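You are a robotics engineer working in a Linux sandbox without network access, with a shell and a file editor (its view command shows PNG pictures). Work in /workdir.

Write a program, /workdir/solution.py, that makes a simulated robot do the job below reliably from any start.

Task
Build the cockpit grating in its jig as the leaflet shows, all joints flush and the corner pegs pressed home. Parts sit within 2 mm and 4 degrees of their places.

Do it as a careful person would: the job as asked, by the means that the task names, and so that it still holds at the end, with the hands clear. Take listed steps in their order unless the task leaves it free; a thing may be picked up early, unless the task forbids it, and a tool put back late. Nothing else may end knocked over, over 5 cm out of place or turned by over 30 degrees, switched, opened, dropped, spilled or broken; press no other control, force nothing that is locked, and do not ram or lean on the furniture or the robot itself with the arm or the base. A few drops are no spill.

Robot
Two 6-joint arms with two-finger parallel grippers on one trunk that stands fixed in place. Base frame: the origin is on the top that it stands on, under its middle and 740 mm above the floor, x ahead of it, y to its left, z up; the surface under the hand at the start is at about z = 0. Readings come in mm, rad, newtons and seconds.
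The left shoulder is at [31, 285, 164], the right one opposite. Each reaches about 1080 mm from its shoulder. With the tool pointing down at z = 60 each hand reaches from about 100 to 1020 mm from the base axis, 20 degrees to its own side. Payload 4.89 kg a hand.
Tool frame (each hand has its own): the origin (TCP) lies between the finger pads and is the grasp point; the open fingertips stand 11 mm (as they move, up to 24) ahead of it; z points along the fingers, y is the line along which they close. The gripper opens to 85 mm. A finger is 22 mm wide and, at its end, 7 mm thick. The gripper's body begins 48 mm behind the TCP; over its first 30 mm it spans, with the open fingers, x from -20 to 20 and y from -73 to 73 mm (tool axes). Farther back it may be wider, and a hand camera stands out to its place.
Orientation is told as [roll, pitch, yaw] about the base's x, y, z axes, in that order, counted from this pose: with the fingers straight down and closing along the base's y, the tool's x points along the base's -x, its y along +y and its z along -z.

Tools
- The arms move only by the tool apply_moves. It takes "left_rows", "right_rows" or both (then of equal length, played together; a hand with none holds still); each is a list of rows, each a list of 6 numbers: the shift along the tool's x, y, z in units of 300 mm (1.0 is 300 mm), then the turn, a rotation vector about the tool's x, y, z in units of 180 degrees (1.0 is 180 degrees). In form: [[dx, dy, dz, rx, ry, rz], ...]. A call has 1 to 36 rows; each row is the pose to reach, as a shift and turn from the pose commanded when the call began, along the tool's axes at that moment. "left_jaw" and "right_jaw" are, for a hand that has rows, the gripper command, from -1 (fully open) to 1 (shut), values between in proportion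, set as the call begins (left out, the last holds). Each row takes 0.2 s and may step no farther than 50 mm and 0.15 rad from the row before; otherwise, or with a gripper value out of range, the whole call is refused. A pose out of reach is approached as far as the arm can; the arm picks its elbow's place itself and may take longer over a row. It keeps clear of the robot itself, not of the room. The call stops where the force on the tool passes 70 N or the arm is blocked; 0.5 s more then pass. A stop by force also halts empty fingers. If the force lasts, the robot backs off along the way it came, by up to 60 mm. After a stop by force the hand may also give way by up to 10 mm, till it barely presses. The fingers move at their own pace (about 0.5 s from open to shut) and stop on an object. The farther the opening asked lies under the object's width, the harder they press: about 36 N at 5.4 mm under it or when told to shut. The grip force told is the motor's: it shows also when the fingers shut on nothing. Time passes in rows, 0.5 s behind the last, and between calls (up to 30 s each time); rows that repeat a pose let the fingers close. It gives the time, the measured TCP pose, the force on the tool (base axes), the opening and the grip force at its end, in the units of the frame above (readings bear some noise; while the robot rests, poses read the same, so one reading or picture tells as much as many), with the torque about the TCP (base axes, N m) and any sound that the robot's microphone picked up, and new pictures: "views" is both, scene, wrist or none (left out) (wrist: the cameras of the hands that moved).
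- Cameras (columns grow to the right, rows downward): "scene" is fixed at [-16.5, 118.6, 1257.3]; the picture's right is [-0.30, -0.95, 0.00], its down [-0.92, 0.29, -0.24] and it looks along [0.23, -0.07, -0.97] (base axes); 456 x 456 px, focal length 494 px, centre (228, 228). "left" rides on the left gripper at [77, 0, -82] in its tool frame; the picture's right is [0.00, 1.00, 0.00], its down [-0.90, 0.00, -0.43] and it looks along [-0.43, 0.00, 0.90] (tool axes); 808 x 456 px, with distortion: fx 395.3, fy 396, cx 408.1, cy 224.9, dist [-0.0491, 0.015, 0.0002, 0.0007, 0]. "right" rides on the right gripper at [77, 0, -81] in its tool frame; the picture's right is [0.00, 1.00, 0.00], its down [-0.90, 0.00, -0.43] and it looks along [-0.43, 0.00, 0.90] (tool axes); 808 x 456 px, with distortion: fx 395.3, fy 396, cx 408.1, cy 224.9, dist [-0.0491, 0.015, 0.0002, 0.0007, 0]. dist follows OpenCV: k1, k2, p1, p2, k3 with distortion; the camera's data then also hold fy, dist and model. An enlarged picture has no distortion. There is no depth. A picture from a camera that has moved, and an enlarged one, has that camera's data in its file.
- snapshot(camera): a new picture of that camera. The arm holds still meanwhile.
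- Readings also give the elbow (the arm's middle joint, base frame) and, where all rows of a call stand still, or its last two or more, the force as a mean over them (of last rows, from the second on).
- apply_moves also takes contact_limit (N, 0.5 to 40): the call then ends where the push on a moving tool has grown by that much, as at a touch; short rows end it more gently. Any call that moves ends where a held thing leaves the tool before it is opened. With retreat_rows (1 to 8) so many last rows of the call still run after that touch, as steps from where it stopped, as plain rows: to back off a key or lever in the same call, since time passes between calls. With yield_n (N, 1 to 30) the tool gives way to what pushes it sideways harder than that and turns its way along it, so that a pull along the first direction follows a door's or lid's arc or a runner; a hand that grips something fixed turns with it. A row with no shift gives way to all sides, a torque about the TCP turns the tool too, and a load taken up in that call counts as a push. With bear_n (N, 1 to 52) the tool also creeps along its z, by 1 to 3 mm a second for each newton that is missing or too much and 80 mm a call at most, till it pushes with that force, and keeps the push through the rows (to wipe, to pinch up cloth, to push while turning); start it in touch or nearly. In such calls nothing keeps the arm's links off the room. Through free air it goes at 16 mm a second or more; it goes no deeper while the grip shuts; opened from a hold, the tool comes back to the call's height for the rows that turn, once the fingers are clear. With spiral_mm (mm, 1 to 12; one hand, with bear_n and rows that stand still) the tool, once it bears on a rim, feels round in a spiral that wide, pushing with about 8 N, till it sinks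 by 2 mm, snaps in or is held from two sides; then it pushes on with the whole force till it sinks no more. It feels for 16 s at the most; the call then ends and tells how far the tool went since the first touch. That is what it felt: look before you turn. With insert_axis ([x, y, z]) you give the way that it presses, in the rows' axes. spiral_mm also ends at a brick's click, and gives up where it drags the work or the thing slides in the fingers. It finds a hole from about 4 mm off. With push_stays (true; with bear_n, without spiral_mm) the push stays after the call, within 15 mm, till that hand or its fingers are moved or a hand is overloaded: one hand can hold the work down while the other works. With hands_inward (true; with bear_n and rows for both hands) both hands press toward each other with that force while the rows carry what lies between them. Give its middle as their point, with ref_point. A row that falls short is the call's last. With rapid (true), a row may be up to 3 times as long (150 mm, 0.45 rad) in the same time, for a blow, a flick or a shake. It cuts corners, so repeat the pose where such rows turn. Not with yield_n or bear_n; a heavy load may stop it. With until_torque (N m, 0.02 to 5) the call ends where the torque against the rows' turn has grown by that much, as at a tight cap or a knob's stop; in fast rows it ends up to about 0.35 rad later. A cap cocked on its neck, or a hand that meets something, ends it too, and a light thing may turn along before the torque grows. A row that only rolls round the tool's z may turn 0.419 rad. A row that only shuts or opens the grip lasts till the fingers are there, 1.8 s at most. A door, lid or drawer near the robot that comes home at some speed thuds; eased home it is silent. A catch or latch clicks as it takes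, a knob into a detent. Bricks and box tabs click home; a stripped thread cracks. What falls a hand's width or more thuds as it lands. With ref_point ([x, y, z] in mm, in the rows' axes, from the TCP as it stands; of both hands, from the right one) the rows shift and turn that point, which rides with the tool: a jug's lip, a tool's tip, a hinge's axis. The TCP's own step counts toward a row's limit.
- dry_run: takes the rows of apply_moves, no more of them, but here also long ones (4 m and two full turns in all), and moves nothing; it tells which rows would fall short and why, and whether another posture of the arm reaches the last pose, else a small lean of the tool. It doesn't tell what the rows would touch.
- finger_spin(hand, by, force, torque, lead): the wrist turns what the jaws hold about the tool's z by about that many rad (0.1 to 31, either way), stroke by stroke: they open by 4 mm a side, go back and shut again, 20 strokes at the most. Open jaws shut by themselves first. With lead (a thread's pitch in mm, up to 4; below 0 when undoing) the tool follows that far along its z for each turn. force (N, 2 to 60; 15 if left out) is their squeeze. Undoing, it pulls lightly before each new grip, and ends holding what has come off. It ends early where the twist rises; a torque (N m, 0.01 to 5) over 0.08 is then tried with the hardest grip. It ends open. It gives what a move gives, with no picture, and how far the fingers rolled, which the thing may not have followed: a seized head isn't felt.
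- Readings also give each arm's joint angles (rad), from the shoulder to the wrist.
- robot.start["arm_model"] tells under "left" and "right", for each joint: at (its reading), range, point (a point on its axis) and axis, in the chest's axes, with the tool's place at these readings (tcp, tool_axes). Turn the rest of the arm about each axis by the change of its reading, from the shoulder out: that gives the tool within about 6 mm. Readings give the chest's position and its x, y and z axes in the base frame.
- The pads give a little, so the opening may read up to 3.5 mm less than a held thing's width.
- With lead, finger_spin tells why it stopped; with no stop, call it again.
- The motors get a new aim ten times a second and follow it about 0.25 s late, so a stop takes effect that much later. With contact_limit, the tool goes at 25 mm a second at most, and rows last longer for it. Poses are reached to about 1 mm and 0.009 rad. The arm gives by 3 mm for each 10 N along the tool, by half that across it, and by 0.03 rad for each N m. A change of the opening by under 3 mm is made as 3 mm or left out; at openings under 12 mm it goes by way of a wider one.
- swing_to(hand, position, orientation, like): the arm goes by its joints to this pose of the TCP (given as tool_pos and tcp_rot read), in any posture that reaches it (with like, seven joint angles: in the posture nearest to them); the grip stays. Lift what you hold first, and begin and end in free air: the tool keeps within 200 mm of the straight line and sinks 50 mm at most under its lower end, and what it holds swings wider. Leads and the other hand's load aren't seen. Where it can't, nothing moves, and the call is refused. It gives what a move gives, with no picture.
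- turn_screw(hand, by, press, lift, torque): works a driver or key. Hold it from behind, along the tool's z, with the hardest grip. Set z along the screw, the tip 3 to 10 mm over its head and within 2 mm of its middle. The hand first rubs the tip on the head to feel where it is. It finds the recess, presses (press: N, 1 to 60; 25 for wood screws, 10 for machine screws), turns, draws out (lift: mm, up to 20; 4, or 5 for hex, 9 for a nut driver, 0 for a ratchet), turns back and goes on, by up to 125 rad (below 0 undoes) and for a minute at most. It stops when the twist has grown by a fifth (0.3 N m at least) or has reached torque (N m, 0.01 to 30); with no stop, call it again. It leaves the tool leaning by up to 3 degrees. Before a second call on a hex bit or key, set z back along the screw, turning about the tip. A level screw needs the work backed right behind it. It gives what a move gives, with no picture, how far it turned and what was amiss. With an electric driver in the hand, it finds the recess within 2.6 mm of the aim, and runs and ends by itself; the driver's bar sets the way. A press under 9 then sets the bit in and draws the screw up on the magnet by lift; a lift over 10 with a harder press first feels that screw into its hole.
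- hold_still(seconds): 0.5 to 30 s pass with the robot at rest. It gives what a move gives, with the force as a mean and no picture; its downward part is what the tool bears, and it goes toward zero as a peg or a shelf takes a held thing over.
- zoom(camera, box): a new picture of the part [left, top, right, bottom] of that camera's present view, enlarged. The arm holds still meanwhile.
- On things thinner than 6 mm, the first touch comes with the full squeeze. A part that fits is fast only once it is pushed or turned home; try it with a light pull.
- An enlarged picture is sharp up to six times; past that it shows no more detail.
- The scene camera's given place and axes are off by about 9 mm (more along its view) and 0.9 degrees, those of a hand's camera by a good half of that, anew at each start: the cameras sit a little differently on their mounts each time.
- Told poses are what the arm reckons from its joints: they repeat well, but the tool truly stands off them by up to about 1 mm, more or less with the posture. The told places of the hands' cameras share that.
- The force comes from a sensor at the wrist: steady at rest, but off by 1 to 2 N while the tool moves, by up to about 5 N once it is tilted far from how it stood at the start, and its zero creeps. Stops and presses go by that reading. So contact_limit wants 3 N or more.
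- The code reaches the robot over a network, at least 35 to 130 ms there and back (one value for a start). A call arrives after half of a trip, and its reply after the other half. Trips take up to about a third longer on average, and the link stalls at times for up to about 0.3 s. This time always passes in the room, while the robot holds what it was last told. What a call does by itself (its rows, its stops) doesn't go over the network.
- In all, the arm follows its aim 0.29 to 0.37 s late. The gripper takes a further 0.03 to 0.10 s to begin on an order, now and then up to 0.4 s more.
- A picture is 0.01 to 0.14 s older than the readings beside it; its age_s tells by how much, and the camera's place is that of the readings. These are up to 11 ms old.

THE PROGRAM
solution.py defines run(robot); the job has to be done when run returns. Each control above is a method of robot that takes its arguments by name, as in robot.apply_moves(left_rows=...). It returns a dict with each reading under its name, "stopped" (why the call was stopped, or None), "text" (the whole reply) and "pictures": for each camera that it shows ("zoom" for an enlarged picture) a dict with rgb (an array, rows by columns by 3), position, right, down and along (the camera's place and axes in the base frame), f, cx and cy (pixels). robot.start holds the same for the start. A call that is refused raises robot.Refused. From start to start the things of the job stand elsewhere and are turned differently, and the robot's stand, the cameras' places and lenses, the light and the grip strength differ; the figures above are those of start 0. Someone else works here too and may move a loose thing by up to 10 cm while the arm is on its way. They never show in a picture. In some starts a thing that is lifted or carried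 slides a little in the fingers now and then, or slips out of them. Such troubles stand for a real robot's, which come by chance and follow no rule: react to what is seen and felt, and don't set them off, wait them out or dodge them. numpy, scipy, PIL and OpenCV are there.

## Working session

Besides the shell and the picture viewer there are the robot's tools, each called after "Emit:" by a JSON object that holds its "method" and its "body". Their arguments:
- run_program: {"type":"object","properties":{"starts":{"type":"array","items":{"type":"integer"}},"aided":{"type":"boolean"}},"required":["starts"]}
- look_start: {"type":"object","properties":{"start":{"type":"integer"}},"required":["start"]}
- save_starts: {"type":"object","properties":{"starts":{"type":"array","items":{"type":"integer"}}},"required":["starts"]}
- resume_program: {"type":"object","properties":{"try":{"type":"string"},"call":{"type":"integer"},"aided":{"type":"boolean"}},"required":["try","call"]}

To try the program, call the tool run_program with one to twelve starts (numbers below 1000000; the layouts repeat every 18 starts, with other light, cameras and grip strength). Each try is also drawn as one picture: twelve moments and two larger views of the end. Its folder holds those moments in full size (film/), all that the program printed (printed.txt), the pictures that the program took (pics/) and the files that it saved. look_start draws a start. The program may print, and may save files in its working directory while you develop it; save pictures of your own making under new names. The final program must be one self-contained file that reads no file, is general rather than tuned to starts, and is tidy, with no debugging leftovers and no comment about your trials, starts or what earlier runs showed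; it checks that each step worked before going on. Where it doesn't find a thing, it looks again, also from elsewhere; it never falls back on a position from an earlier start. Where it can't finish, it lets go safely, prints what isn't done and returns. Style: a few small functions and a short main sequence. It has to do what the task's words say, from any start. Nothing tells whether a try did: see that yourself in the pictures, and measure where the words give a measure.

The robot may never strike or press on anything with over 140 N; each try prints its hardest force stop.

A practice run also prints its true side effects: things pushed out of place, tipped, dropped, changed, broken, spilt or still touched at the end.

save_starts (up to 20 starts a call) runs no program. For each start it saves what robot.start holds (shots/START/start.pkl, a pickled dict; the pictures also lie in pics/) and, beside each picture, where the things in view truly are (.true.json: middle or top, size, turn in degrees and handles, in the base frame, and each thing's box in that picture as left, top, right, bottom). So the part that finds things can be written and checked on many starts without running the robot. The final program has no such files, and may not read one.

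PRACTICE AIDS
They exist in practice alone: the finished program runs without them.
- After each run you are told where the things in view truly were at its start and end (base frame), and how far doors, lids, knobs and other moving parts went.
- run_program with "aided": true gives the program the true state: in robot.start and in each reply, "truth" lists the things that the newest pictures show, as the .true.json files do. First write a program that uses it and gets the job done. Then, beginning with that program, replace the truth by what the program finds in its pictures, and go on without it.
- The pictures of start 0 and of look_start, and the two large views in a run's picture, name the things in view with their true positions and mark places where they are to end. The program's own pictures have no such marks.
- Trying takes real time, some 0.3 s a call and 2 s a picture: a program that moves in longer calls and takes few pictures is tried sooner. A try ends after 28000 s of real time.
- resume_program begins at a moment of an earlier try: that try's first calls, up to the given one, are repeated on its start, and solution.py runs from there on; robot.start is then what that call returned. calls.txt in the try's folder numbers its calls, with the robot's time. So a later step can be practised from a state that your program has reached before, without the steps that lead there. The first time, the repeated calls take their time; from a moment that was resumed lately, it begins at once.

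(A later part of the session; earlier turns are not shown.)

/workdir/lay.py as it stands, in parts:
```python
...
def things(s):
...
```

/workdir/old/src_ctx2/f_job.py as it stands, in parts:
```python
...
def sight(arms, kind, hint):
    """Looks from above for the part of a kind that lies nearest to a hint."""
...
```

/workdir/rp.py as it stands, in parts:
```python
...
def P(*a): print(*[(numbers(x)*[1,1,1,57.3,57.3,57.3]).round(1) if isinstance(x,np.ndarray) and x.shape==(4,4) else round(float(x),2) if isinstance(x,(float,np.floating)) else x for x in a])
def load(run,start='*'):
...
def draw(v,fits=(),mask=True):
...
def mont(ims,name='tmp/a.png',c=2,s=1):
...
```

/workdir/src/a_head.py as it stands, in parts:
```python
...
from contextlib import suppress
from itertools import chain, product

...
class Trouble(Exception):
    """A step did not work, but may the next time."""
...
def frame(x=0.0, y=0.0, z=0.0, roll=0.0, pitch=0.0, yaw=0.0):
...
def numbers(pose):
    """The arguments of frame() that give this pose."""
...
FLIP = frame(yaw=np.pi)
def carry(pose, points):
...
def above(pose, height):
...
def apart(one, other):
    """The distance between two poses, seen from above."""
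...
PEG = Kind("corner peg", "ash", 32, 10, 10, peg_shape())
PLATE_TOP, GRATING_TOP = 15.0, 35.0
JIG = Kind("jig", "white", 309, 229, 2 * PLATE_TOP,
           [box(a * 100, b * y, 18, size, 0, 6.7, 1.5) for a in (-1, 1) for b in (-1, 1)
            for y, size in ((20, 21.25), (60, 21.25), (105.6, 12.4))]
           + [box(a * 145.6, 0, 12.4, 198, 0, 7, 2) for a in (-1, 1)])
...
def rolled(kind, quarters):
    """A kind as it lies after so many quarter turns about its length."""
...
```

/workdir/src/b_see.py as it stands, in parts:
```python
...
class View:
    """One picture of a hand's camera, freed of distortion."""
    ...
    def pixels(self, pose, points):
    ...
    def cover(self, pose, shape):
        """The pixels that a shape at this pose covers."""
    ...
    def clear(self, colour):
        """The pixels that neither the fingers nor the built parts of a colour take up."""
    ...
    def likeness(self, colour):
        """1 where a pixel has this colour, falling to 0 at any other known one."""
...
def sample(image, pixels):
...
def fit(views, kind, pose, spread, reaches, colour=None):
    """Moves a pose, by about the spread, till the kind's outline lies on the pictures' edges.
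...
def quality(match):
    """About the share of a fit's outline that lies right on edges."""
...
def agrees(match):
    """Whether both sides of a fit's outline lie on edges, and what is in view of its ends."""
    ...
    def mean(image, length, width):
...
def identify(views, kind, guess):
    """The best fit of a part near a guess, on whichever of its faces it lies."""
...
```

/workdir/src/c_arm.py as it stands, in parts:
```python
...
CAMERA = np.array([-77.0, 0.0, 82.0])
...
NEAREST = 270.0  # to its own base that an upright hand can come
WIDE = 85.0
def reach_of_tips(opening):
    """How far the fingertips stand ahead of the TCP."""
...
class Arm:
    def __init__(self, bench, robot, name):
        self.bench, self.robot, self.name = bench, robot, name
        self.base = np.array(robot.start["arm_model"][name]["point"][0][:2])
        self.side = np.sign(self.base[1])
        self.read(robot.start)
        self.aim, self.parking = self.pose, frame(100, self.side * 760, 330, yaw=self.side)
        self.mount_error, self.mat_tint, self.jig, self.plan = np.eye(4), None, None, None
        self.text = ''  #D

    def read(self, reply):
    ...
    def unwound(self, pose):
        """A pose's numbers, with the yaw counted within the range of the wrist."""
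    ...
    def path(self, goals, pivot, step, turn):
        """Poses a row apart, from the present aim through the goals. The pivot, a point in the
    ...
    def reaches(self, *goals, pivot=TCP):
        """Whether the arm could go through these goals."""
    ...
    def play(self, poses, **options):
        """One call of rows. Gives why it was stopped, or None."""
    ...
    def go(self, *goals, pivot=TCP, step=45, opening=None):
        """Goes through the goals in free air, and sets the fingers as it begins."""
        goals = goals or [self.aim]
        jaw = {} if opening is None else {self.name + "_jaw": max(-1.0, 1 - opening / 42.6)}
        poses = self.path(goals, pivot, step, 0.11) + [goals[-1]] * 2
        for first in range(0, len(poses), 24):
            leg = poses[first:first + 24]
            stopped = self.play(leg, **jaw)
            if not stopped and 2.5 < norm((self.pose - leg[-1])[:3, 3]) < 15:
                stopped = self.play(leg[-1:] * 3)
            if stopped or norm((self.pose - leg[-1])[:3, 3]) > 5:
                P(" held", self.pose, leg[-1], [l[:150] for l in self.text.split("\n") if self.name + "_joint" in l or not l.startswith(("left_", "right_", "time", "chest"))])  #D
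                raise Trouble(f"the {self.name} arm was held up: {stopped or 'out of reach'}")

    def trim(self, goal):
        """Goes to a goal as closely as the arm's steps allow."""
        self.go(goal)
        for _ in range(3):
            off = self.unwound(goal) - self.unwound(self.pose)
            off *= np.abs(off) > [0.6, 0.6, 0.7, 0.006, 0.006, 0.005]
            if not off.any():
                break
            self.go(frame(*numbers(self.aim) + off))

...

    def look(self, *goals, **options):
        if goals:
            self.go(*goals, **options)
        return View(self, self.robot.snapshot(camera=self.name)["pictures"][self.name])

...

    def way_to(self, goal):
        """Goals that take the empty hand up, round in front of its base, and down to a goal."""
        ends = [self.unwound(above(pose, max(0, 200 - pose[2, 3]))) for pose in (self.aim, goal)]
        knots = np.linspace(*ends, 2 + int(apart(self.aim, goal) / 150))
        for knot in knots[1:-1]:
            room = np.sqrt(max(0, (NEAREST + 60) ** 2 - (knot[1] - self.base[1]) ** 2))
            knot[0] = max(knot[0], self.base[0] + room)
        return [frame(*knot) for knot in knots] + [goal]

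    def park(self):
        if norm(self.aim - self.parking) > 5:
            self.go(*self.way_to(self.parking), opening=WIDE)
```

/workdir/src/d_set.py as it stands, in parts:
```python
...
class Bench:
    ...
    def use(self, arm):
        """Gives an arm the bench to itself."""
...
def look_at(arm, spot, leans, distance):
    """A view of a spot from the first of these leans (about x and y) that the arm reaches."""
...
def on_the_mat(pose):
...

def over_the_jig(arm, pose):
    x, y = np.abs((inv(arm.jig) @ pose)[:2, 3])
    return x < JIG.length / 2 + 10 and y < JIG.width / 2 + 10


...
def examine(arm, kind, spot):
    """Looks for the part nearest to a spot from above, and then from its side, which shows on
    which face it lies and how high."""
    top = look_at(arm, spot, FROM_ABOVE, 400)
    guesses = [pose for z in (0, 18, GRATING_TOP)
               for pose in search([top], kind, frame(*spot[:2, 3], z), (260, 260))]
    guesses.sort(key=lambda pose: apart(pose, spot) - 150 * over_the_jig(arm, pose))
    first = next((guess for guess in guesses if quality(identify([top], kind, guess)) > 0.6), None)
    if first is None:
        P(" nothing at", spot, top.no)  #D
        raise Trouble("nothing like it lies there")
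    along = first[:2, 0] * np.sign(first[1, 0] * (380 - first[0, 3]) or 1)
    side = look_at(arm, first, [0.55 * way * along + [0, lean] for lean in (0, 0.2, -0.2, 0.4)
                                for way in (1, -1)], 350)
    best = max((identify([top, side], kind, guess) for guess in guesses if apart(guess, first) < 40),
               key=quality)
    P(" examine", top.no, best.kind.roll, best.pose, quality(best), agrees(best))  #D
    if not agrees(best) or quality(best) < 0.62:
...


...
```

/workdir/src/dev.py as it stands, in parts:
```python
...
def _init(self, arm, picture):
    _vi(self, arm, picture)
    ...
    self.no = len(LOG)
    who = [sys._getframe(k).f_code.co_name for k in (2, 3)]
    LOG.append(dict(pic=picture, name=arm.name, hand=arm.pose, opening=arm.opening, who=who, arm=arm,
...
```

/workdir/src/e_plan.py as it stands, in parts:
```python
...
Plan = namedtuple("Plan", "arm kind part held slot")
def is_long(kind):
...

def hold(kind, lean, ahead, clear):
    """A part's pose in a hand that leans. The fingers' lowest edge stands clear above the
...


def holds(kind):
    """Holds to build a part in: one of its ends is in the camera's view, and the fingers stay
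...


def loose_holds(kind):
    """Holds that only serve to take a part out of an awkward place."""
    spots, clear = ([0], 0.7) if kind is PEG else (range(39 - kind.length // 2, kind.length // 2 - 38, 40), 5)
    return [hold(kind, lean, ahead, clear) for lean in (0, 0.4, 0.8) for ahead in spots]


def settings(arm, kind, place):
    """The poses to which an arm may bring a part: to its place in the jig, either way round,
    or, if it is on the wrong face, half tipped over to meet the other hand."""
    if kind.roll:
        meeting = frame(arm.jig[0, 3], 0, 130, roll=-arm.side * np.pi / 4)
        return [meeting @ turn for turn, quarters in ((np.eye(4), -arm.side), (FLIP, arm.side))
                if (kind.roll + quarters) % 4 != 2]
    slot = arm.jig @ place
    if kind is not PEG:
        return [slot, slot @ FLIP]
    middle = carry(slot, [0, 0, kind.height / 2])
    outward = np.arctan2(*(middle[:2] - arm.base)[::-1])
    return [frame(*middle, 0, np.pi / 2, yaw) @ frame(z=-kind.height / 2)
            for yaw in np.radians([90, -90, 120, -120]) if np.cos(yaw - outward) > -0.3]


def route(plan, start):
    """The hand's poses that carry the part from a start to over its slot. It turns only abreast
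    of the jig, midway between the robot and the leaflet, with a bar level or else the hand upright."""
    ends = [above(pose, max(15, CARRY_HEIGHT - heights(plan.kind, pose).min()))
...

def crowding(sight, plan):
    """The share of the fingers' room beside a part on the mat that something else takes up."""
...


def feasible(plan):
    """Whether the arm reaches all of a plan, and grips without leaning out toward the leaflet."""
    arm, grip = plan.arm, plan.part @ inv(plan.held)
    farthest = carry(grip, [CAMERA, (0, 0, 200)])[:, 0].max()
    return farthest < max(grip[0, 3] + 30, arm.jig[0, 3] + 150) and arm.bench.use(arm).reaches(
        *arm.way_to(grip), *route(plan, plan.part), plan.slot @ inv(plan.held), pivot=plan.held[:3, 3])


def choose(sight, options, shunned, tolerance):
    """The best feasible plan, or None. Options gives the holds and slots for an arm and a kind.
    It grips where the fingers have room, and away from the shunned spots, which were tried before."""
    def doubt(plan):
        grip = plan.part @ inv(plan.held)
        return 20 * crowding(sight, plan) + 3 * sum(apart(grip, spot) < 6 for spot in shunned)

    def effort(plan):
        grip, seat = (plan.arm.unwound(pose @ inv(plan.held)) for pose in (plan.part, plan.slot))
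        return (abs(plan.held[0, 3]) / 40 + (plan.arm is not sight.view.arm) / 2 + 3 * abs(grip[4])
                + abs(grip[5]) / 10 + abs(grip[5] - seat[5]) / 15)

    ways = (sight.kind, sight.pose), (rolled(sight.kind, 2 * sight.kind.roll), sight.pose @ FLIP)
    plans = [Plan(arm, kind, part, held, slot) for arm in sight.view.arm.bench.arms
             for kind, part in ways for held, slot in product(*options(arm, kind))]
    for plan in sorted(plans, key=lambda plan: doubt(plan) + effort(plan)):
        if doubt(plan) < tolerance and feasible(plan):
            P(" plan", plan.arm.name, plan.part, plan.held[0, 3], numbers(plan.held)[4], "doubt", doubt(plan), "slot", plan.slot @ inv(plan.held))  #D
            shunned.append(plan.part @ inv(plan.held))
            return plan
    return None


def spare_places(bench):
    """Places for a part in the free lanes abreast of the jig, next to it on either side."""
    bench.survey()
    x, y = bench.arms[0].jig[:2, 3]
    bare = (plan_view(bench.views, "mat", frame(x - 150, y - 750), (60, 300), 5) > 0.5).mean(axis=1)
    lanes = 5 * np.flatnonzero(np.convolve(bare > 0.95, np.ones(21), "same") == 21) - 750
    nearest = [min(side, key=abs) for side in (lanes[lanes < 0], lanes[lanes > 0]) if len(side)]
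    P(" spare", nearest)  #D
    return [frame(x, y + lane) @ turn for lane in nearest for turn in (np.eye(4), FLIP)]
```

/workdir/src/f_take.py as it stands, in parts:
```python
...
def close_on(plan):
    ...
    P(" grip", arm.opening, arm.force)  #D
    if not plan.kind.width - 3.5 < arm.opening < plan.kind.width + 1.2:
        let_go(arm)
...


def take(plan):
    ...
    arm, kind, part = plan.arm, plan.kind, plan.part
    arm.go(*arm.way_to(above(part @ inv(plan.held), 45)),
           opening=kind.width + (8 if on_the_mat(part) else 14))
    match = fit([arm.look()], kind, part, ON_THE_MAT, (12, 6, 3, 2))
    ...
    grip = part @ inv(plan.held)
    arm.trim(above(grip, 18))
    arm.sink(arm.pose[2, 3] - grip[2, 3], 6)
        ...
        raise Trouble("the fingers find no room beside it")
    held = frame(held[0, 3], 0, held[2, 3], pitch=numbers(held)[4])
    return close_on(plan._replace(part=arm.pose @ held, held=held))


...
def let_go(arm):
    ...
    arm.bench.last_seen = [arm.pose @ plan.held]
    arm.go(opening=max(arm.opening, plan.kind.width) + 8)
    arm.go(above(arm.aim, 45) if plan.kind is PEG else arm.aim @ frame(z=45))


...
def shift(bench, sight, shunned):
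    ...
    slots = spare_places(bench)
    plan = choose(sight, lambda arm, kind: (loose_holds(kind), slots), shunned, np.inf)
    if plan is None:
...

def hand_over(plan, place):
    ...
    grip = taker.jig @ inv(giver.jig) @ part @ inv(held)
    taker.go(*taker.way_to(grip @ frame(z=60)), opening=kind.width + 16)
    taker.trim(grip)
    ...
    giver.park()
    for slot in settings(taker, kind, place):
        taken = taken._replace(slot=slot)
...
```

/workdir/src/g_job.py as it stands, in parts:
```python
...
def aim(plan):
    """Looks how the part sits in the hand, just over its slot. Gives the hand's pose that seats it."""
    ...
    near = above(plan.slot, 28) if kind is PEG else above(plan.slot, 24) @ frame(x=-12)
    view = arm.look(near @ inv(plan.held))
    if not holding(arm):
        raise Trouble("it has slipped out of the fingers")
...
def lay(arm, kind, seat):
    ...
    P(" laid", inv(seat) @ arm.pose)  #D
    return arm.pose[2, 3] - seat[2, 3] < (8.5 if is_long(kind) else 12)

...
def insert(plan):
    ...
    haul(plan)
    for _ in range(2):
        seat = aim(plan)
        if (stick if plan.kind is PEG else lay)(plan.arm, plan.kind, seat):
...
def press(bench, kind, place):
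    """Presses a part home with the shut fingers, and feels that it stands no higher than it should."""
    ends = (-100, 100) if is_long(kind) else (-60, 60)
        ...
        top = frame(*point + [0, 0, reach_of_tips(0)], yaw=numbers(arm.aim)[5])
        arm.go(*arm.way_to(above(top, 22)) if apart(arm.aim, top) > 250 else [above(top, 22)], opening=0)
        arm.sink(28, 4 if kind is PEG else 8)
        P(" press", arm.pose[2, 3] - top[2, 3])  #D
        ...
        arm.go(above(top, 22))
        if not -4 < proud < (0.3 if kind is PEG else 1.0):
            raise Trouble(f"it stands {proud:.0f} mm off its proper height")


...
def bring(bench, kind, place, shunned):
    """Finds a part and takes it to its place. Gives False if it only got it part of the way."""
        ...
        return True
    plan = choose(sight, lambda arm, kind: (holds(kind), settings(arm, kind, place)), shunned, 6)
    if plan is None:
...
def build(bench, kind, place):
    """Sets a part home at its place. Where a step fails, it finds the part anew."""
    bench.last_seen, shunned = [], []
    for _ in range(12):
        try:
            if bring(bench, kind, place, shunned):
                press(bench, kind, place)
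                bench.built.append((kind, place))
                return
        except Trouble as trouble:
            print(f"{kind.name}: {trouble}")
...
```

View /workdir/tmp/a.png

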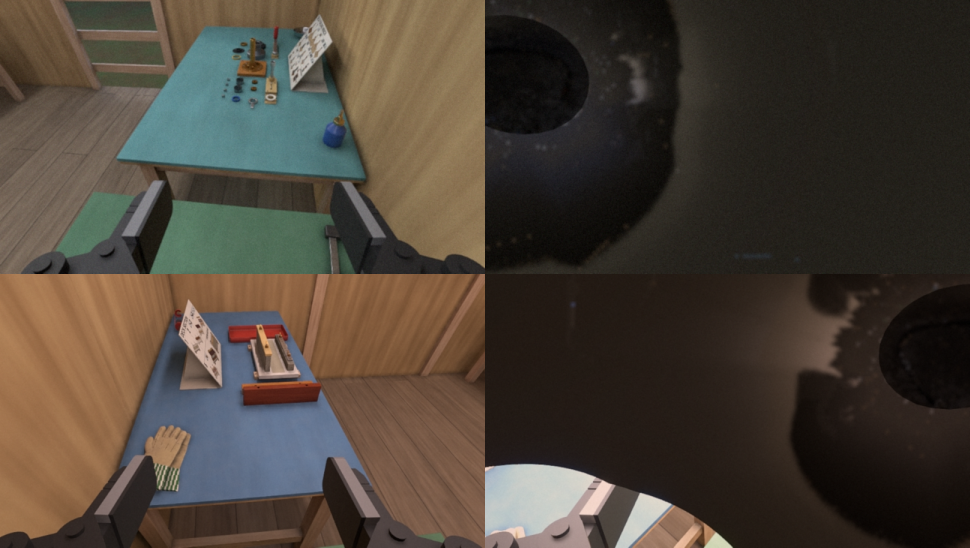

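```bash
cd /workdir
python3 - <<'E'
from rp import *
V=load(30,12)
g=frame(467.8,-12,0,yaw=np.radians(-82))
m=identify([V[65],V[66]],PEG,g); P(m.pose,quality(m),agrees(m))
ims=[]
for v in (V[65],V[66]):
    f=fit([v],PEG,m.pose,np.zeros(6)+1e-3,(2,)); P(quality(f),len(f.errors))
    u=v.pixels(g,[(0,0,5)])[0].astype(int)
    for im in (v.rgb, draw(v,[f],False), np.dstack([v.likeness('ash')*255]*3)):
        ims.append(cv2.resize(np.uint8(im[u[1]-30:u[1]+30,u[0]-40:u[0]+40]),None,fx=4,fy=4,interpolation=cv2.INTER_NEAREST))
mont(ims,c=3)
E
```

```text
[467.4 -11.7  -0.3  -0.3  -0.1 -80.7] 0.69 True
0.7 24
0.54 25
```

View /workdir/tmp/a.png

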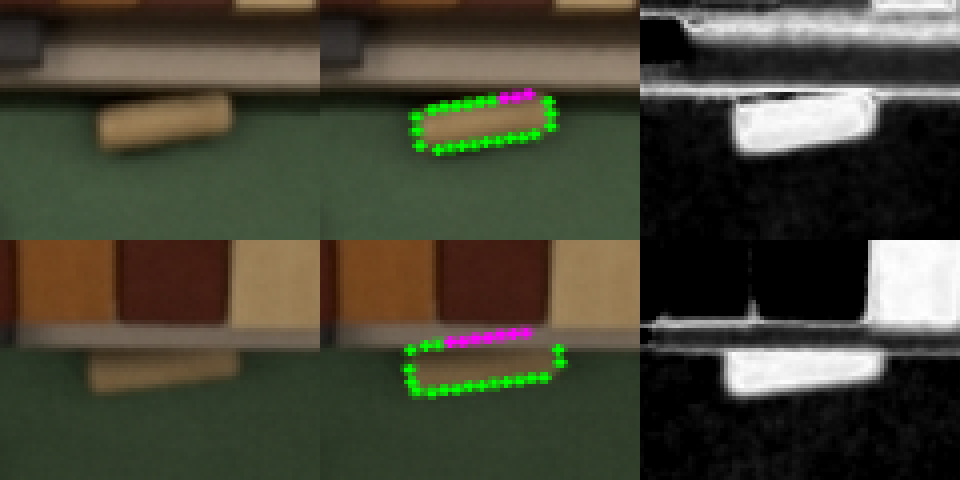

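```bash
cd /workdir && python3 - <<'E'
def sub(f, a, b):
    s=open(f).read(); assert s.count(a)==1, (f,a,s.count(a)); open(f,'w').write(s.replace(a,b))
def cut(f, a, b, new):
    s=open(f).read(); i=s.index(a); j=s.index(b,i) if b else len(s); open(f,'w').write(s[:i]+new+s[j:])
f='src/c_arm.py'
sub(f,'frame(100, self.side * 760, 330, yaw=self.side)','frame(-230, self.side * 780, 480, yaw=self.side)')
sub(f,'''            if not stopped and 2.5 < norm((self.pose - leg[-1])[:3, 3]) < 15:
                stopped = self.play(leg[-1:] * 3)
''','''            for _ in range(3):  # the arm may lag behind
                if not stopped and 2.5 < norm((self.pose - leg[-1])[:3, 3]) < 80:
                    stopped = self.play(self.path(leg[-1:] * 3, pivot, step, 0.11)[:36])
''')
cut(f,'    def look(self, *goals',None,'''    def way_to(self, goal):
        """Goals that take the empty hand up, round in front of its base, and down to a goal."""
        ends = [self.unwound(above(pose, max(0, 200 - pose[2, 3]))) for pose in (self.aim, goal)]
        knots = np.linspace(*ends, 2 + int(apart(self.aim, goal) / 150))
        for knot in knots[1:-1]:
            room = (NEAREST + 60) ** 2 - (knot[1] - self.base[1]) ** 2
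            knot[0] = max(knot[0], self.base[0] + np.sqrt(room)) if room > 0 else knot[0]
        return [frame(*knot) for knot in knots] + [goal]

    def travel(self, goal, opening=WIDE):
        """Takes the empty hand to a goal. The fingers move only once they are clear of things."""
        if self.pose[2, 3] < 100:
            self.go(above(self.aim, 100 - self.pose[2, 3]))
        self.go(*self.way_to(goal), opening=opening)

    def park(self):
        if apart(self.aim, self.parking) > 5:
            self.travel(self.parking)

    def look(self):
        return View(self, self.robot.snapshot(camera=self.name)["pictures"][self.name])

    def look_from(self, poses):
        """A view from the first of these poses that is in reach and clear of the leaflet."""
        for pose in poses:
            if pose[0, 3] < 630 and self.reaches(*self.way_to(pose)):
                self.travel(pose)
                return self.look()
        raise Trouble(f"the {self.name} hand can't get there to look")
''')
f='src/d_set.py'
sub(f,'''def over_the_jig(arm, pose):
    x, y = np.abs((inv(arm.jig) @ pose)[:2, 3])
    return x < JIG.length / 2 + 10 and y < JIG.width / 2 + 10
''','''def over_the_jig(arm, points, margin=0.0):
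    offsets = np.abs(carry(inv(arm.jig), points)[..., :2]) - margin
    return (offsets < [JIG.length / 2, JIG.width / 2]).all(axis=-1)
''')
sub(f,'over_the_jig(arm, pose))','over_the_jig(arm, pose[:3, 3]))')
sub(f,'''    along = first[:2, 0] * np.sign(first[1, 0] * (380 - first[0, 3]) or 1)
    side = look_at(arm, first, [0.55 * way * along + [0, lean] for lean in (0, 0.2, -0.2, 0.4)
                                for way in (1, -1)], 350)''','''    axis = np.array([1, 0]) if kind is PEG else first[:2, 0]
    away = np.sign((first - arm.jig)[:2, 3] @ [axis[1], -axis[0]])  # lest the jig hide it
    side = look_at(arm, first, [0.55 * way * axis + [0, lean] for lean in (0, 0.2, -0.2, 0.4)
                                for way in (away, -away)], 350)''')
f='src/e_plan.py'
cut(f,'def hold(kind','def holds(','''def hold(kind, lean, ahead, clear, yaw=0.0):
    """A part's pose in a hand that leans. The fingers' lowest edge stands clear above the
    part's underside, and has the part's middle ahead of it."""
    edge = frame(11 * np.sign(lean), 0, -reach_of_tips(kind.width), pitch=-lean)
    return edge @ frame(ahead, 0, -clear, yaw=yaw)


''')
cut(f,'def loose_holds(','def settings(','''def loose_holds(kind):
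    """Holds that only serve to take a part out of an awkward place."""
    leans, farthest = (0, 0.4, 0.8), kind.length // 2 - 39
    if kind is PEG:
        return [hold(kind, lean, ahead, 0.7, yaw) for lean in leans for ahead in (0, 8, -8)
                for yaw in np.radians(range(-60, 91, 30))]
    return [hold(kind, lean, ahead, 5) for lean in leans for ahead in range(-farthest, farthest + 1, 40)]


def span(plan):
    """The room that the part takes between the fingers."""
    return np.ptp(carry(plan.held, np.concatenate(plan.kind.shape))[:, 1])


def finger_points(plan):
    """Points of the fingers as they stand open round the part."""
    opening = span(plan) + 8
    sections = [(z, 11, 8) for z in range(0, 26, 5)] + [(32, 13, 13), (39, 20, 22), (48, 20, 32)]
    return carry(plan.part @ inv(plan.held),
                 [(x * half, side * (opening / 2 + y * thick), z - reach_of_tips(opening))
                  for z, half, thick in sections
                  for x in (-1, -0.5, 0, 0.5, 1) for y in (0, 0.5, 1) for side in (-1, 1)])


''')
cut(f,'def crowding(','def spare_places(','''def feasible(plan):
    """Whether the fingers keep clear of the jig, the hand of the leaflet, and the arm gets there."""
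    arm, grip, points = plan.arm, plan.part @ inv(plan.held), finger_points(plan)
    in_the_jig = over_the_jig(arm, points, 1) & (points[:, 2] < GRATING_TOP)
    farthest = carry(grip, [CAMERA, (0, 0, 200)])[:, 0].max()
    return (not (on_the_mat(plan.part) and in_the_jig.any())
            and farthest < max(grip[0, 3] + 30, arm.jig[0, 3] + 150)
            and arm.bench.use(arm).reaches(*arm.way_to(grip)))


def aimed(plan, slots, start, *first):
    """The plan with the slot that the hand turns least for, of those in reach, or None."""
    def turn(slot):
        here, there = (plan.arm.unwound(pose @ inv(plan.held)) for pose in (start, slot))
        return abs(there[5] - here[5])

    for slot in sorted(slots, key=turn):
        plan = plan._replace(slot=slot)
        if plan.arm.reaches(*first, *route(plan, start), slot @ inv(plan.held), pivot=plan.held[:3, 3]):
            return plan
    return None


def choose(sight, get_holds, get_slots, shunned, tolerance):
    """The best plan that can be carried out, or None. It grips where the fingers have room, and
    away from the shunned grips, which were tried before."""
    view = sight.view
    taken = (view.likeness("mat") < 0.5) & ~view.cover(sight.pose, sight.kind.shape) & view.clear("mat")
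    taken = np.float32(taken & on_the_mat(sight.pose))

    def doubt(plan):
        points, grip = finger_points(plan), plan.part @ inv(plan.held)
        points = points[points[:, 2] < 25] * [1, 1, 0] + [0, 0, 10]
        return (20 * sample(taken, view.pixels(np.eye(4), points)).mean()
                + 3 * sum(norm((grip - other)[:3] * [20, 20, 20, 1]) < 8 for other in shunned))

    def effort(plan):
        x, _, _, _, lean, skew = np.abs(numbers(inv(plan.held)))
        yaw = plan.arm.unwound(plan.part @ inv(plan.held))[5]
        return x / 40 + 2 * lean + np.sin(2 * skew) ** 2 + abs(yaw) / 10 + (plan.arm is not view.arm) / 2

    ways = (sight.kind, sight.pose), (rolled(sight.kind, 2 * sight.kind.roll), sight.pose @ FLIP)
    plans = [Plan(arm, kind, part, held, None) for arm in view.arm.bench.arms
             for kind, part in ways for held in get_holds(kind)]
    for plan in sorted(plans, key=lambda plan: doubt(plan) + effort(plan)):
        grip = plan.part @ inv(plan.held)
        if doubt(plan) < tolerance and feasible(plan):
            if plan := aimed(plan, get_slots(plan.arm, plan.kind), plan.part, *plan.arm.way_to(grip)):
                P(" plan", plan.arm.name, plan.part, numbers(inv(plan.held))[[0, 4, 5]].round(1), "doubt", doubt(plan), "slot", plan.slot @ inv(plan.held))  #D
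                shunned.append(grip)
                return plan
    return None


''')
f='src/f_take.py'
sub(f,'''arm.opening < plan.kind.width + 1.2:''','''arm.opening < span(plan) + 1.2:''')
sub(f,'''    arm.go(*arm.way_to(above(part @ inv(plan.held), 45)),
           opening=kind.width + (8 if on_the_mat(part) else 14))''','''    arm.travel(above(part @ inv(plan.held), 45), span(plan) + (8 if on_the_mat(part) else 14))''')
sub(f,'arm.trim(above(grip, 18))','arm.trim(above(grip, 24 if kind is PEG else 18))')
sub(f,'''    held = frame(held[0, 3], 0, held[2, 3], pitch=numbers(held)[4])
''','''    held = frame(held[0, 3], 0, held[2, 3], *numbers(plan.held)[3:])
''')
sub(f,'''choose(sight, lambda arm, kind: (loose_holds(kind), slots), shunned, np.inf)''','''choose(sight, loose_holds, lambda arm, kind: slots, shunned, np.inf)''')
sub(f,'''    taker.go(*taker.way_to(grip @ frame(z=60)), opening=kind.width + 16)''','''    taker.travel(grip @ frame(z=60), kind.width + 16)''')
cut(f,'    for slot in settings(taker',None,'''    if plan := aimed(taken, settings(taker, kind, place), taker.aim @ held):
        return plan
    raise Trouble("the other arm does not reach its place")
''')
sub(f,'''max(arm.opening, plan.kind.width) + 8)''','''(arm.opening if arm.opening > 5 else span(plan)) + 8)''')
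f='src/g_job.py'
sub(f,'''    view = arm.look(near @ inv(plan.held))
''','''    arm.go(near @ inv(plan.held))
    view = arm.look()
''')
sub(f,'(8.5 if is_long(kind) else 12)','(6.3 if is_long(kind) else 9.8)')
sub(f,'''    for _ in range(2):
        seat = aim(plan)''','''    for _ in range(3):
        seat = aim(plan)''')
sub(f,'''    """Presses a part home with the shut fingers, and feels that it stands no higher than it should."""''',
'''    """Presses a part home with the shut fingers. Gives whether they felt it at its proper height."""''')
sub(f,'''        arm.go(*arm.way_to(above(top, 22)) if apart(arm.aim, top) > 250 else [above(top, 22)], opening=0)
''','''        (arm.travel if apart(arm.aim, top) > 250 else arm.go)(above(top, 22), opening=0)
''')
sub(f,'''        if not -4 < proud < (0.3 if kind is PEG else 1.0):
            raise Trouble(f"it stands {proud:.0f} mm off its proper height")
''','''        if kind is PEG and proud > 0.3:
            raise Trouble(f"it still stands {proud:.0f} mm too high")
        if not -4 < proud < 1:
            P("TROUBLE proud", proud)  #D
            return False
    return True
''')
sub(f,'''choose(sight, lambda arm, kind: (holds(kind), settings(arm, kind, place)), shunned, 6)''','''choose(sight, holds, lambda arm, kind: settings(arm, kind, place), shunned, 6)''')
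sub(f,'''    bench.last_seen, shunned = [], []
    for _ in range(12):
        try:
            if bring(bench, kind, place, shunned):
                press(bench, kind, place)
                bench.built.append((kind, place))
                return
''','''    bench.last_seen, shunned, started = [], [], False
    for _ in range(12):
        try:
            started = started or bring(bench, kind, place, shunned)
            if started and press(bench, kind, place):
                bench.built.append((kind, place))
                return
            started = False
''')
sub('src/a_head.py','chain, product','chain')
sub('src/dev.py',"for k in (2, 3)]","for k in (2, 3, 4)]")
E
./mk.sh src/dev.py
```

```text
(no output)
```

Emit:
{"method": "run_program", "body": {"starts": [8,9,10,11,12,5]}}

```text
start 8: the program ran to its end; ended at 3036 s after 3662 calls; force stops 1, the hardest at 81 N; side effects: none; picture: runs/033_start8/film.png
truly, at the start (base frame, mm): long frame rail middle [309.0, 339.0, 10.0], turned -4.0 degrees; long frame rail middle [313.0, 430.0, 10.0], turned 1.0 degrees; long batten middle [103.0, 139.0, 10.0], turned 86.0 degrees; long batten middle [320.0, 471.0, 10.0], turned 0.0 degrees; long batten middle [394.0, 539.0, 10.0], turned -14.0 degrees; short frame rail middle [195.0, 55.0, 10.0], turned -84.0 degrees; short frame rail middle [235.0, -86.0, 10.0], turned -1.0 degrees; short batten middle [295.0, -150.0, 10.0], turned -2.0 degrees; ash batten middle [295.0, -193.0, 10.0], turned 1.0 degrees; short batten middle [285.0, -240.0, 10.0], turned 1.0 degrees; ash batten middle [58.0, -198.0, 10.0], turned 81.0 degrees; short batten middle [279.0, -366.0, 10.0], turned 6.0 degrees; corner peg middle [621.0, -134.0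, 5.0], turned -13.0 degrees; corner peg middle [237.0, -282.0, 5.0], turned 121.0 degrees; corner peg middle [291.0, -451.0, 5.0], turned -178.0 degrees; corner peg middle [523.0, -103.0, 5.0], turned 101.0 degrees
truly, at the end (base frame, mm): long frame rail middle [430.0, 100.0, 25.0], turned -90.0 degrees; long frame rail middle [260.0, 100.0, 25.0], turned -90.0 degrees; long batten middle [385.0, 100.0, 25.0], turned 90.0 degrees; long batten middle [305.0, 100.0, 25.0], turned -90.0 degrees; long batten middle [345.0, 100.0, 25.0], turned -90.0 degrees; short frame rail middle [345.0, -25.0, 25.0], turned 0.0 degrees; short frame rail middle [345.0, 225.0, 25.0], turned 0.0 degrees; short batten middle [345.0, 100.0, 25.0], turned 0.0 degrees; ash batten middle [345.0, 140.0, 25.0], turned 0.0 degrees; short batten middle [345.0, 20.0, 25.0], turned 0.0 degrees; ash batten middle [345.0, 60.0, 25.0], turned 180.0 degrees; short batten middle [345.0, 180.0, 25.0], turned 0.0 degrees; corner peg middle [430.0, 225.0, 33.0], turned -80.0 degrees; corner peg middle [86.0, -330.0, 5.0], turned -120.0 degrees
corner peg: the left arm was held up: out of reach
corner peg: the left arm was held up: out of reach
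corner peg: the fingers find no room beside it
corner peg: the fingers find no room beside it
corner peg: neither arm reaches it
corner peg: neither arm reaches it
corner peg: neither arm reaches it
corner peg: neither arm reaches it
corner peg: neither arm reaches it
corner peg: neither arm reaches it
corner peg: neither arm reaches it
corner peg: neither arm reaches it
corner peg: neither arm reaches it
corner peg: neither arm reaches it
Stopped, as the corner peg can't be set in its place. Not built in: corner peg.
real 1546 pics 251

start 9: the program ran to its end; ended at 1663 s after 1061 calls; force stops 0; side effects: none; picture: runs/033_start9/film.png
truly, at the start (base frame, mm): long frame rail middle [345.0, 138.0, 10.0], turned 12.0 degrees; long frame rail middle [325.0, 220.0, 10.0], turned -1.0 degrees; long batten middle [383.0, 276.0, 10.0], turned -3.0 degrees; long batten middle [272.0, 347.0, 10.0], turned 6.0 degrees; long batten middle [347.0, 465.0, 10.0], turned 179.0 degrees; short frame rail middle [230.0, -84.0, 10.0], turned -71.0 degrees; short frame rail middle [257.0, -244.0, 10.0], turned -4.0 degrees; short batten middle [336.0, -293.0, 10.0], turned -1.0 degrees; ash batten middle [345.0, -350.0, 10.0], turned 0.0 degrees; short batten middle [353.0, -401.0, 10.0], turned -1.0 degrees; ash batten middle [311.0, -447.0, 10.0], turned 178.0 degrees; short batten middle [304.0, -535.0, 10.0], turned 8.0 degrees; corner peg middle [478.0, -557.0, 5.0], turned 138.0 degrees; corner peg middle [607.0, -236.0, 5.0], turned -153.0 degrees; corner peg middle [646.0, -314.0, 5.0], turned 23.0 degrees; leaflet middle [717.0, 7.0, 133.0], turned -89.0 degrees
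truly, at the end (base frame, mm): long frame rail middle [310.0, -50.0, 25.0], turned 90.0 degrees; long frame rail middle [480.0, -50.0, 25.0], turned -90.0 degrees; long batten middle [355.0, -50.0, 25.0], turned -90.0 degrees; long batten middle [435.0, -50.0, 25.0], turned 90.0 degrees; long batten middle [395.0, -50.0, 25.0], turned 90.0 degrees; short frame rail middle [396.0, 75.0, 25.0], turned 0.0 degrees; short frame rail middle [395.0, -175.0, 25.0], turned 0.0 degrees; short batten middle [395.0, -130.0, 25.0], turned 0.0 degrees; ash batten middle [395.0, -90.0, 25.0], turned 0.0 degrees; short batten middle [395.0, -50.0, 25.0], turned 0.0 degrees; ash batten middle [395.0, -10.0, 25.0], turned 0.0 degrees; short batten middle [395.0, 30.0, 25.0], turned 0.0 degrees; corner peg middle [310.0, -175.0, 33.0], turned 93.0 degrees
short batten: the right arm was held up: stopped in row 6 (right hand): the held thing left the tool; the commanded pose is now the measured one
corner peg: the right arm was held up: out of reach
corner peg: the right arm was held up: out of reach
corner peg: the fingers find no room beside it
The grating is built.
real 647 pics 117

start 10: the program ran to its end; ended at 1467 s after 880 calls; force stops 0; side effects: none; picture: runs/033_start10/film.png
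truly, at the start (base frame, mm): long frame rail middle [338.0, 301.0, 10.0], turned 178.0 degrees; long frame rail middle [300.0, 369.0, 10.0], turned -2.0 degrees; long batten middle [333.0, 429.0, 10.0], turned 2.0 degrees; long batten middle [330.0, 483.0, 10.0], turned 1.0 degrees; long batten middle [149.0, 558.0, 10.0], turned -5.0 degrees; short frame rail middle [155.0, 134.0, 10.0], turned 114.0 degrees; short frame rail middle [280.0, -104.0, 10.0], turned 0.0 degrees; short batten middle [199.0, -144.0, 10.0], turned 0.0 degrees; ash batten middle [263.0, -194.0, 10.0], turned -2.0 degrees; short batten middle [296.0, -251.0, 10.0], turned 4.0 degrees; ash batten middle [285.0, -302.0, 10.0], turned 5.0 degrees; short batten middle [188.0, -463.0, 10.0], turned -105.0 degrees; corner peg middle [344.0, -67.0, 5.0], turned -98.0 degrees; corner peg middle [570.0, -240.0, 5.0], turned -13.0 degrees; corner peg middle [506.0, 81.0, 5.0], turned 75.0 degrees; corner peg middle [388.0, -387.0, 5.0], turned 57.0 degrees
truly, at the end (base frame, mm): long frame rail middle [430.0, 100.0, 25.0], turned 90.0 degrees; long frame rail middle [260.0, 100.0, 25.0], turned -90.0 degrees; long batten middle [345.0, 100.0, 25.0], turned -90.0 degrees; long batten middle [385.0, 100.0, 25.0], turned -90.0 degrees; long batten middle [305.0, 100.0, 25.0], turned -90.0 degrees; short frame rail middle [345.0, 225.0, 25.0], turned 180.0 degrees; short frame rail middle [345.0, -25.0, 25.0], turned 0.0 degrees; short batten middle [345.0, 100.0, 25.0], turned 0.0 degrees; ash batten middle [345.0, 60.0, 25.0], turned 0.0 degrees; short batten middle [345.0, 20.0, 25.0], turned 0.0 degrees; ash batten middle [345.0, 140.0, 25.0], turned 0.0 degrees; short batten middle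 [345.0, 180.0, 25.0], turned 180.0 degrees; corner peg middle [430.0, 225.0, 33.0], turned -121.0 degrees; corner peg middle [430.0, -25.0, 33.0], turned -96.0 degrees; corner peg middle [260.0, 225.0, 33.0], turned -95.0 degrees
The grating is built.
real 563 pics 114

start 11: the program ran to its end; ended at 2070 s after 1266 calls; force stops 0; side effects: none; picture: runs/033_start11/film.png
truly, at the start (base frame, mm): long frame rail middle [322.0, 245.0, 10.0], turned 0.0 degrees; long frame rail middle [285.0, 323.0, 10.0], turned -2.0 degrees; long batten middle [370.0, 372.0, 10.0], turned 0.0 degrees; long batten middle [349.0, 413.0, 10.0], turned -2.0 degrees; long batten middle [403.0, 576.0, 10.0], turned 144.0 degrees; short frame rail middle [206.0, 74.0, 10.0], turned -63.0 degrees; short frame rail middle [273.0, -139.0, 10.0], turned -14.0 degrees; short batten middle [330.0, -206.0, 10.0], turned 0.0 degrees; ash batten middle [357.0, -247.0, 10.0], turned -1.0 degrees; short batten middle [242.0, -297.0, 10.0], turned -176.0 degrees; ash batten middle [591.0, -304.0, 10.0], turned -98.0 degrees; short batten middle [273.0, -468.0, 10.0], turned 2.0 degrees; corner peg middle [133.0, -132.0, 5.0], turned -38.0 degrees; corner peg middle [274.0, -374.0, 5.0], turned 110.0 degrees; corner peg middle [540.0, 8.0, 5.0], turned -175.0 degrees; corner peg middle [532.0, -129.0, 5.0], turned 67.0 degrees
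truly, at the end (base frame, mm): long frame rail middle [310.0, 50.0, 25.0], turned -90.0 degrees; long frame rail middle [480.0, 50.0, 25.0], turned -90.0 degrees; long batten middle [355.0, 50.0, 25.0], turned -90.0 degrees; long batten middle [395.0, 50.0, 25.0], turned -90.0 degrees; long batten middle [435.0, 50.0, 25.0], turned 90.0 degrees; short frame rail middle [395.0, -75.0, 25.0], turned 0.0 degrees; short frame rail middle [395.0, 174.0, 25.0], turned 0.0 degrees; short batten middle [395.0, 50.0, 25.0], turned 0.0 degrees; ash batten middle [395.0, 10.0, 25.0], turned 0.0 degrees; short batten middle [395.0, -30.0, 25.0], turned -180.0 degrees; ash batten middle [395.0, 90.0, 25.0], turned 180.0 degrees; short batten middle [395.0, 130.0, 25.0], turned 0.0 degrees; corner peg middle [480.0, 175.0, 33.0], turned -86.0 degrees; corner peg middle [274.0, -374.0, 5.0], turned 110.0 degrees; corner peg middle [540.0, 8.0, 5.0], turned -175.0 degrees; corner peg middle [395.0, -546.0, 5.0], turned -90.0 degrees
long batten: the fingers did not close on it
long batten: the left arm was held up: stopped in row 7 (left hand): the held thing left the tool; the commanded pose is now the measured one
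Stopped, as the corner peg can't be set in its place. Not built in: corner peg, corner peg, corner peg.
real 767 pics 208

start 12: the program ran to its end; ended at 1896 s after 1064 calls; force stops 0; side effects: none; picture: runs/033_start12/film.png
truly, at the start (base frame, mm): long frame rail middle [336.0, 233.0, 10.0], turned -3.0 degrees; long frame rail middle [337.0, 296.0, 10.0], turned 0.0 degrees; long batten middle [360.0, 353.0, 10.0], turned 0.0 degrees; long batten middle [423.0, 415.0, 10.0], turned -180.0 degrees; long batten middle [398.0, 574.0, 10.0], turned 53.0 degrees; short frame rail middle [181.0, 42.0, 10.0], turned 102.0 degrees; short frame rail middle [288.0, -124.0, 10.0], turned -2.0 degrees; short batten middle [254.0, -183.0, 10.0], turned -6.0 degrees; ash batten middle [228.0, -269.0, 10.0], turned 26.0 degrees; short batten middle [502.0, -299.0, 10.0], turned 83.0 degrees; ash batten middle [291.0, -388.0, 10.0], turned -3.0 degrees; short batten middle [367.0, -516.0, 10.0], turned 172.0 degrees; corner peg middle [485.0, -66.0, 5.0], turned -50.0 degrees; corner peg middle [480.0, 112.0, 5.0], turned 138.0 degrees; corner peg middle [468.0, -11.0, 5.0], turned -169.0 degrees; leaflet middle [636.0, 158.0, 133.0], turned -86.0 degrees
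truly, at the end (base frame, mm): long frame rail middle [260.0, 50.0, 25.0], turned -90.0 degrees; long frame rail middle [430.0, 50.0, 25.0], turned 90.0 degrees; long batten middle [305.0, 50.0, 25.0], turned -90.0 degrees; long batten middle [345.0, 50.0, 25.0], turned -90.0 degrees; long batten middle [385.0, 50.0, 25.0], turned 90.0 degrees; short frame rail middle [346.0, 174.0, 25.0], turned -180.0 degrees; short frame rail middle [345.0, -75.0, 25.0], turned 0.0 degrees; short batten middle [345.0, 130.0, 25.0], turned 0.0 degrees; ash batten middle [345.0, 90.0, 25.0], turned 0.0 degrees; short batten middle [345.0, 50.0, 25.0], turned 180.0 degrees; ash batten middle [345.0, 10.0, 25.0], turned 0.0 degrees; short batten middle [345.0, -30.0, 25.0], turned 180.0 degrees; corner peg middle [480.0, 112.0, 5.0], turned 138.0 degrees; corner peg middle [468.0, -11.0, 5.0], turned -169.0 degrees
long batten: the left arm was held up: out of reach
corner peg: the fingers find no room beside it
corner peg: neither arm reaches it
corner peg: neither arm reaches it
corner peg: neither arm reaches it
corner peg: neither arm reaches it
corner peg: neither arm reaches it
corner peg: neither arm reaches it
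corner peg: neither arm reaches it
corner peg: neither arm reaches it
corner peg: neither arm reaches it
corner peg: neither arm reaches it
corner peg: neither arm reaches it
Stopped, as the corner peg can't be set in its place. Not built in: corner peg, corner peg.
real 722 pics 201

start 5: the program crashed; ended at 450 s after 261 calls; force stops 0; side effects: none; picture: runs/033_start5/film.png
truly, at the start (base frame, mm): long frame rail middle [306.0, 325.0, 10.0], turned 178.0 degrees; long frame rail middle [293.0, 383.0, 10.0], turned 0.0 degrees; long batten middle [303.0, 469.0, 10.0], turned 11.0 degrees; long batten middle [443.0, 558.0, 10.0], turned -1.0 degrees; long batten middle [361.0, 632.0, 10.0], turned 14.0 degrees; short frame rail middle [239.0, 184.0, 10.0], turned 83.0 degrees; short frame rail middle [295.0, -32.0, 10.0], turned 5.0 degrees; short batten middle [308.0, -83.0, 10.0], turned -1.0 degrees; ash batten middle [332.0, -151.0, 10.0], turned -6.0 degrees; short batten middle [298.0, -205.0, 10.0], turned 3.0 degrees; ash batten middle [330.0, -247.0, 10.0], turned 0.0 degrees; short batten middle [356.0, -289.0, 10.0], turned 5.0 degrees; corner peg middle [566.0, -205.0, 5.0], turned -87.0 degrees; corner peg middle [565.0, 42.0, 5.0], turned -39.0 degrees; corner peg middle [455.0, -37.0, 5.0], turned -176.0 degrees; leaflet middle [701.0, 118.0, 133.0], turned -87.0 degrees
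truly, at the end (base frame, mm): long frame rail middle [310.0, 150.0, 25.0], turned 90.0 degrees; long frame rail middle [480.0, 150.0, 25.0], turned -90.0 degrees; long batten middle [435.0, 150.0, 25.0], turned -90.0 degrees; long batten middle [395.0, 150.0, 25.0], turned -90.0 degrees; long batten middle [355.0, 150.0, 25.0], turned 90.0 degrees; short frame rail middle [374.0, 182.0, 41.0], turned 90.0 degrees; short frame rail middle [295.0, -32.0, 10.0], turned 5.0 degrees; short batten middle [308.0, -83.0, 10.0], turned -1.0 degrees; ash batten middle [332.0, -151.0, 10.0], turned -6.0 degrees; short batten middle [298.0, -205.0, 10.0], turned 3.0 degrees; ash batten middle [330.0, -247.0, 10.0], turned 0.0 degrees; short batten middle [356.0, -289.0, 10.0], turned 5.0 degrees; corner peg middle [566.0, -205.0, 5.0], turned -87.0 degrees; corner peg middle [565.0, 42.0, 5.0], turned -39.0 degrees; corner peg middle [455.0, -37.0, 5.0], turned -176.0 degrees; leaflet middle [701.0, 118.0, 133.0], turned -87.0 degrees
short frame rail: the left arm was held up: stopped in row 9 (left hand): the held thing left the tool; the commanded pose is now the measured one
real 172 pics 42
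Traceback (most recent call last):
  File "solution.py", line 1104, in run
    _run(robot)
    ~~~~^^^^^^^
  File "solution.py", line 1074, in run
    build(bench, kind, place)
    ~~~~~^^^^^^^^^^^^^^^^^^^^
  File "solution.py", line 1045, in build
    started = started or bring(bench, kind, place, shunned)
                         ~~~~~^^^^^^^^^^^^^^^^^^^^^^^^^^^^^
  File "solution.py", line 1029, in bring
    plan = choose(sight, holds, lambda arm, kind: settings(arm, kind, place), shunned, 6)
  File "solution.py", line 814, in choose
    for plan in sorted(plans, key=lambda plan: doubt(plan) + effort(plan)):
                ~~~~~~^^^^^^^^^^^^^^^^^^^^^^^^^^^^^^^^^^^^^^^^^^^^^^^^^^^^
  File "solution.py", line 814, in <lambda>
    for plan in sorted(plans, key=lambda plan: doubt(plan) + effort(plan)):
                                               ~~~~~^^^^^^
  File "solution.py", line 803, in doubt
    return (20 * sample(taken, view.pixels(np.eye(4), points)).mean()
                 ~~~~~~^^^^^^^^^^^^^^^^^^^^^^^^^^^^^^^^^^^^^^^
  File "solution.py", line 182, in sample
    grid = np.float32(pixels).reshape(len(pixels), -1, 2)
ValueError: cannot reshape array of size 0 into shape (0,newaxis,2)
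```

```bash
cd /workdir
grep -h -A1 " held" runs/033_start*/dbg.txt | grep " held \[" | cut -c1-330 | grep -v "held thing"; echo "--8"; sed -n '/^corner peg/,$p' runs/033_start8/dbg.txt | grep -v -E " dry | held \[|hints" | cut -c1-140 | tail -n +30 | head -32
```

```text
 held [274.1 389.1  83.4   0.    0.2   4.8] [344.7 -20.9  83.4   0.    0.   89.9] ['left_joint angles: [-0.522, -0.759, 0.0, 2.714, 1.951, 1.573, -0.438]', "left hand out of reach, approached as far as the arm can: row 6 (row 6: the arm would meet the robot's body; short by 5.0 mm and 0.017 rad)", "left joints allow a turn about
 held [ 341.8 -447.1  101.     0.    -1.1  -84.7] [345.  165.9 102.    0.    0.  -89.4] ['left_joint angles: [1.108, 1.319, 0.0, 0.068, 1.407, 1.564, -0.372]', 'left hand out of reach, approached as far as the arm can: row 6 (row 6: joint 3 at its end (1 is at the shoulder); short by 3.0 mm and 0.017 rad)', "left joints allow a 
 held [ 341.2 -448.5  102.     0.1   -1.3  -84.3] [345.  165.5 102.7   0.    0.  -89.4] ['left_joint angles: [1.108, 1.33, 0.0, 0.047, 1.398, 1.564, -0.363]', 'left hand out of reach, approached as far as the arm can: row 6 (row 6: joint 3 at its end (1 is at the shoulder); short by 4.0 mm and 0.017 rad)', "left joints allow a t
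 held [621.1 272.5 215.1 -28.9  19.5 -11.3] [620.1 272.2 207.2 -34.1  21.3 -13.8] ['left_joint angles: [-0.134, 0.415, 0.0, 1.391, 1.323, 1.201, -0.335]', "left joints allow a turn about the tool's z of: [2.618, -3.316]", 'stops so far: 1, the hardest at 81 N', 'stopped in row 2 (left hand): the force on the tool passed its limi
 held [479.1  95.5 177.8   0.   68.5  90.8] [ 381.  -478.8  383.8    0.    23.6   -6.6] ['right_joint angles: [0.901, 1.295, 0.0, 0.079, 0.276, 2.199, -0.291]', 'right hand out of reach, approached as far as the arm can: row 3 (row 3: joint 3 at its end (1 is at the shoulder); short by 23.0 mm and 0.0 rad)', "right joints allow 
 held [478.4  93.7 188.2   0.   68.5  90.8] [ 365.8 -533.8  401.2    0.    19.3  -15.6] ['right_joint angles: [0.901, 1.311, 0.0, 0.021, 0.23, 2.201, -0.291]', 'right hand out of reach, approached as far as the arm can: row 1 (row 1: joint 3 at its end (1 is at the shoulder); short by 12.0 mm and 0.0 rad)', "right joints allow a
--8
corner peg [120.  85.]
 examine 85 0 [ 621.2 -135.2   -0.1   -0.1   -3.8  -89.5] 0.87 True
 plan left [ 621.2 -134.9    0.     0.     0.   -89.5] [-16.7  -0.4   0. ] doubt 0.0 slot [260.  201.7  49.8  -0.   68.2 -90. ]
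 hover [ 1.1 -0.6 -0.1  0.   0.   0.9] 0.69 True 87
 sunk [  0.1  -0.  -19.8  -0.2  -0.6  -0.5]
TROUBLE the fingers find no room beside it 88 ['time: 1239.5', 'time: 1223.6']
 examine 88 0 [ 620.9 -135.3   -0.2   -0.1   -3.3  -89.4] 0.86 True
 plan left [ 620.9 -135.     0.     0.     0.    90.6] [-16.7  -0.4   0. ] doubt 0.0 slot [260.  201.7  49.8  -0.   68.2 -90. ]
 hover [ 0.5  0.4 -0.3  0.   0.   0.4] 0.81 True 90
 sunk [ 0.2  0.2  0.3 -0.1 -0.1 -0.1]
 grip 10.1 [-0.3 -0.8 -0.1]
 inhand [ 0.2  0.1  0.4 -0.  -0.3 -0. ] 0.63 False 13 91
 above [ 0.447  0.12  20.77 ]
 stuck [ 0.347 -0.08   4.27 ] [-2.1  0.4 11.9]
 press 3.93
  bear -1.37 [-2.2  1.7 30.5] True
corner peg [-130.  -85.]
 examine 92 0 [ 236.7 -279.9   -4.1   -0.3   -1.4   31.4] 0.87 True
 plan right [ 236.6 -279.9    0.     0.     0.  -148.7] [-16.7  -0.4   0. ] doubt 1.82 slot [430.7  -3.3  49.7   0.   68.2  90. ]
 hover [ 0.9  2.2 -1.   0.   0.   1.1] 0.89 True 94
 sunk [-0.4  0.1  0.2  0.2  0.  -0. ]
 grip 10.1 [-0.3  0.6  0.2]
 inhand [ 0.8 -1.2  0.3  0.  -0.3 -0.1] 0.6 False 15 95
 above [ 0.239  0.205 21.26 ]
 stuck [0.339 0.305 4.26 ] [ 1.   0.4 12.4]
 press 4.41
  bear -1.09 [-5.  -3.  31.7] True
corner peg [-130.   85.]
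 nothing at [ 237.6 -282.9    0.     0.     0.    30. ] 96
 nothing at [ 237.6 -282.9    0.     0.     0.    30. ] 97
 examine 98 0 [ 523.7 -103.8    0.5    0.4    0.4    9.8] 0.88 True
 plan right [ 523.7 -103.8    0.     0.     0.     9.8] [-16.7  -0.4   0. ] doubt 0.0 slot [260.7  -3.   49.7   0.   68.2  90. ]
```

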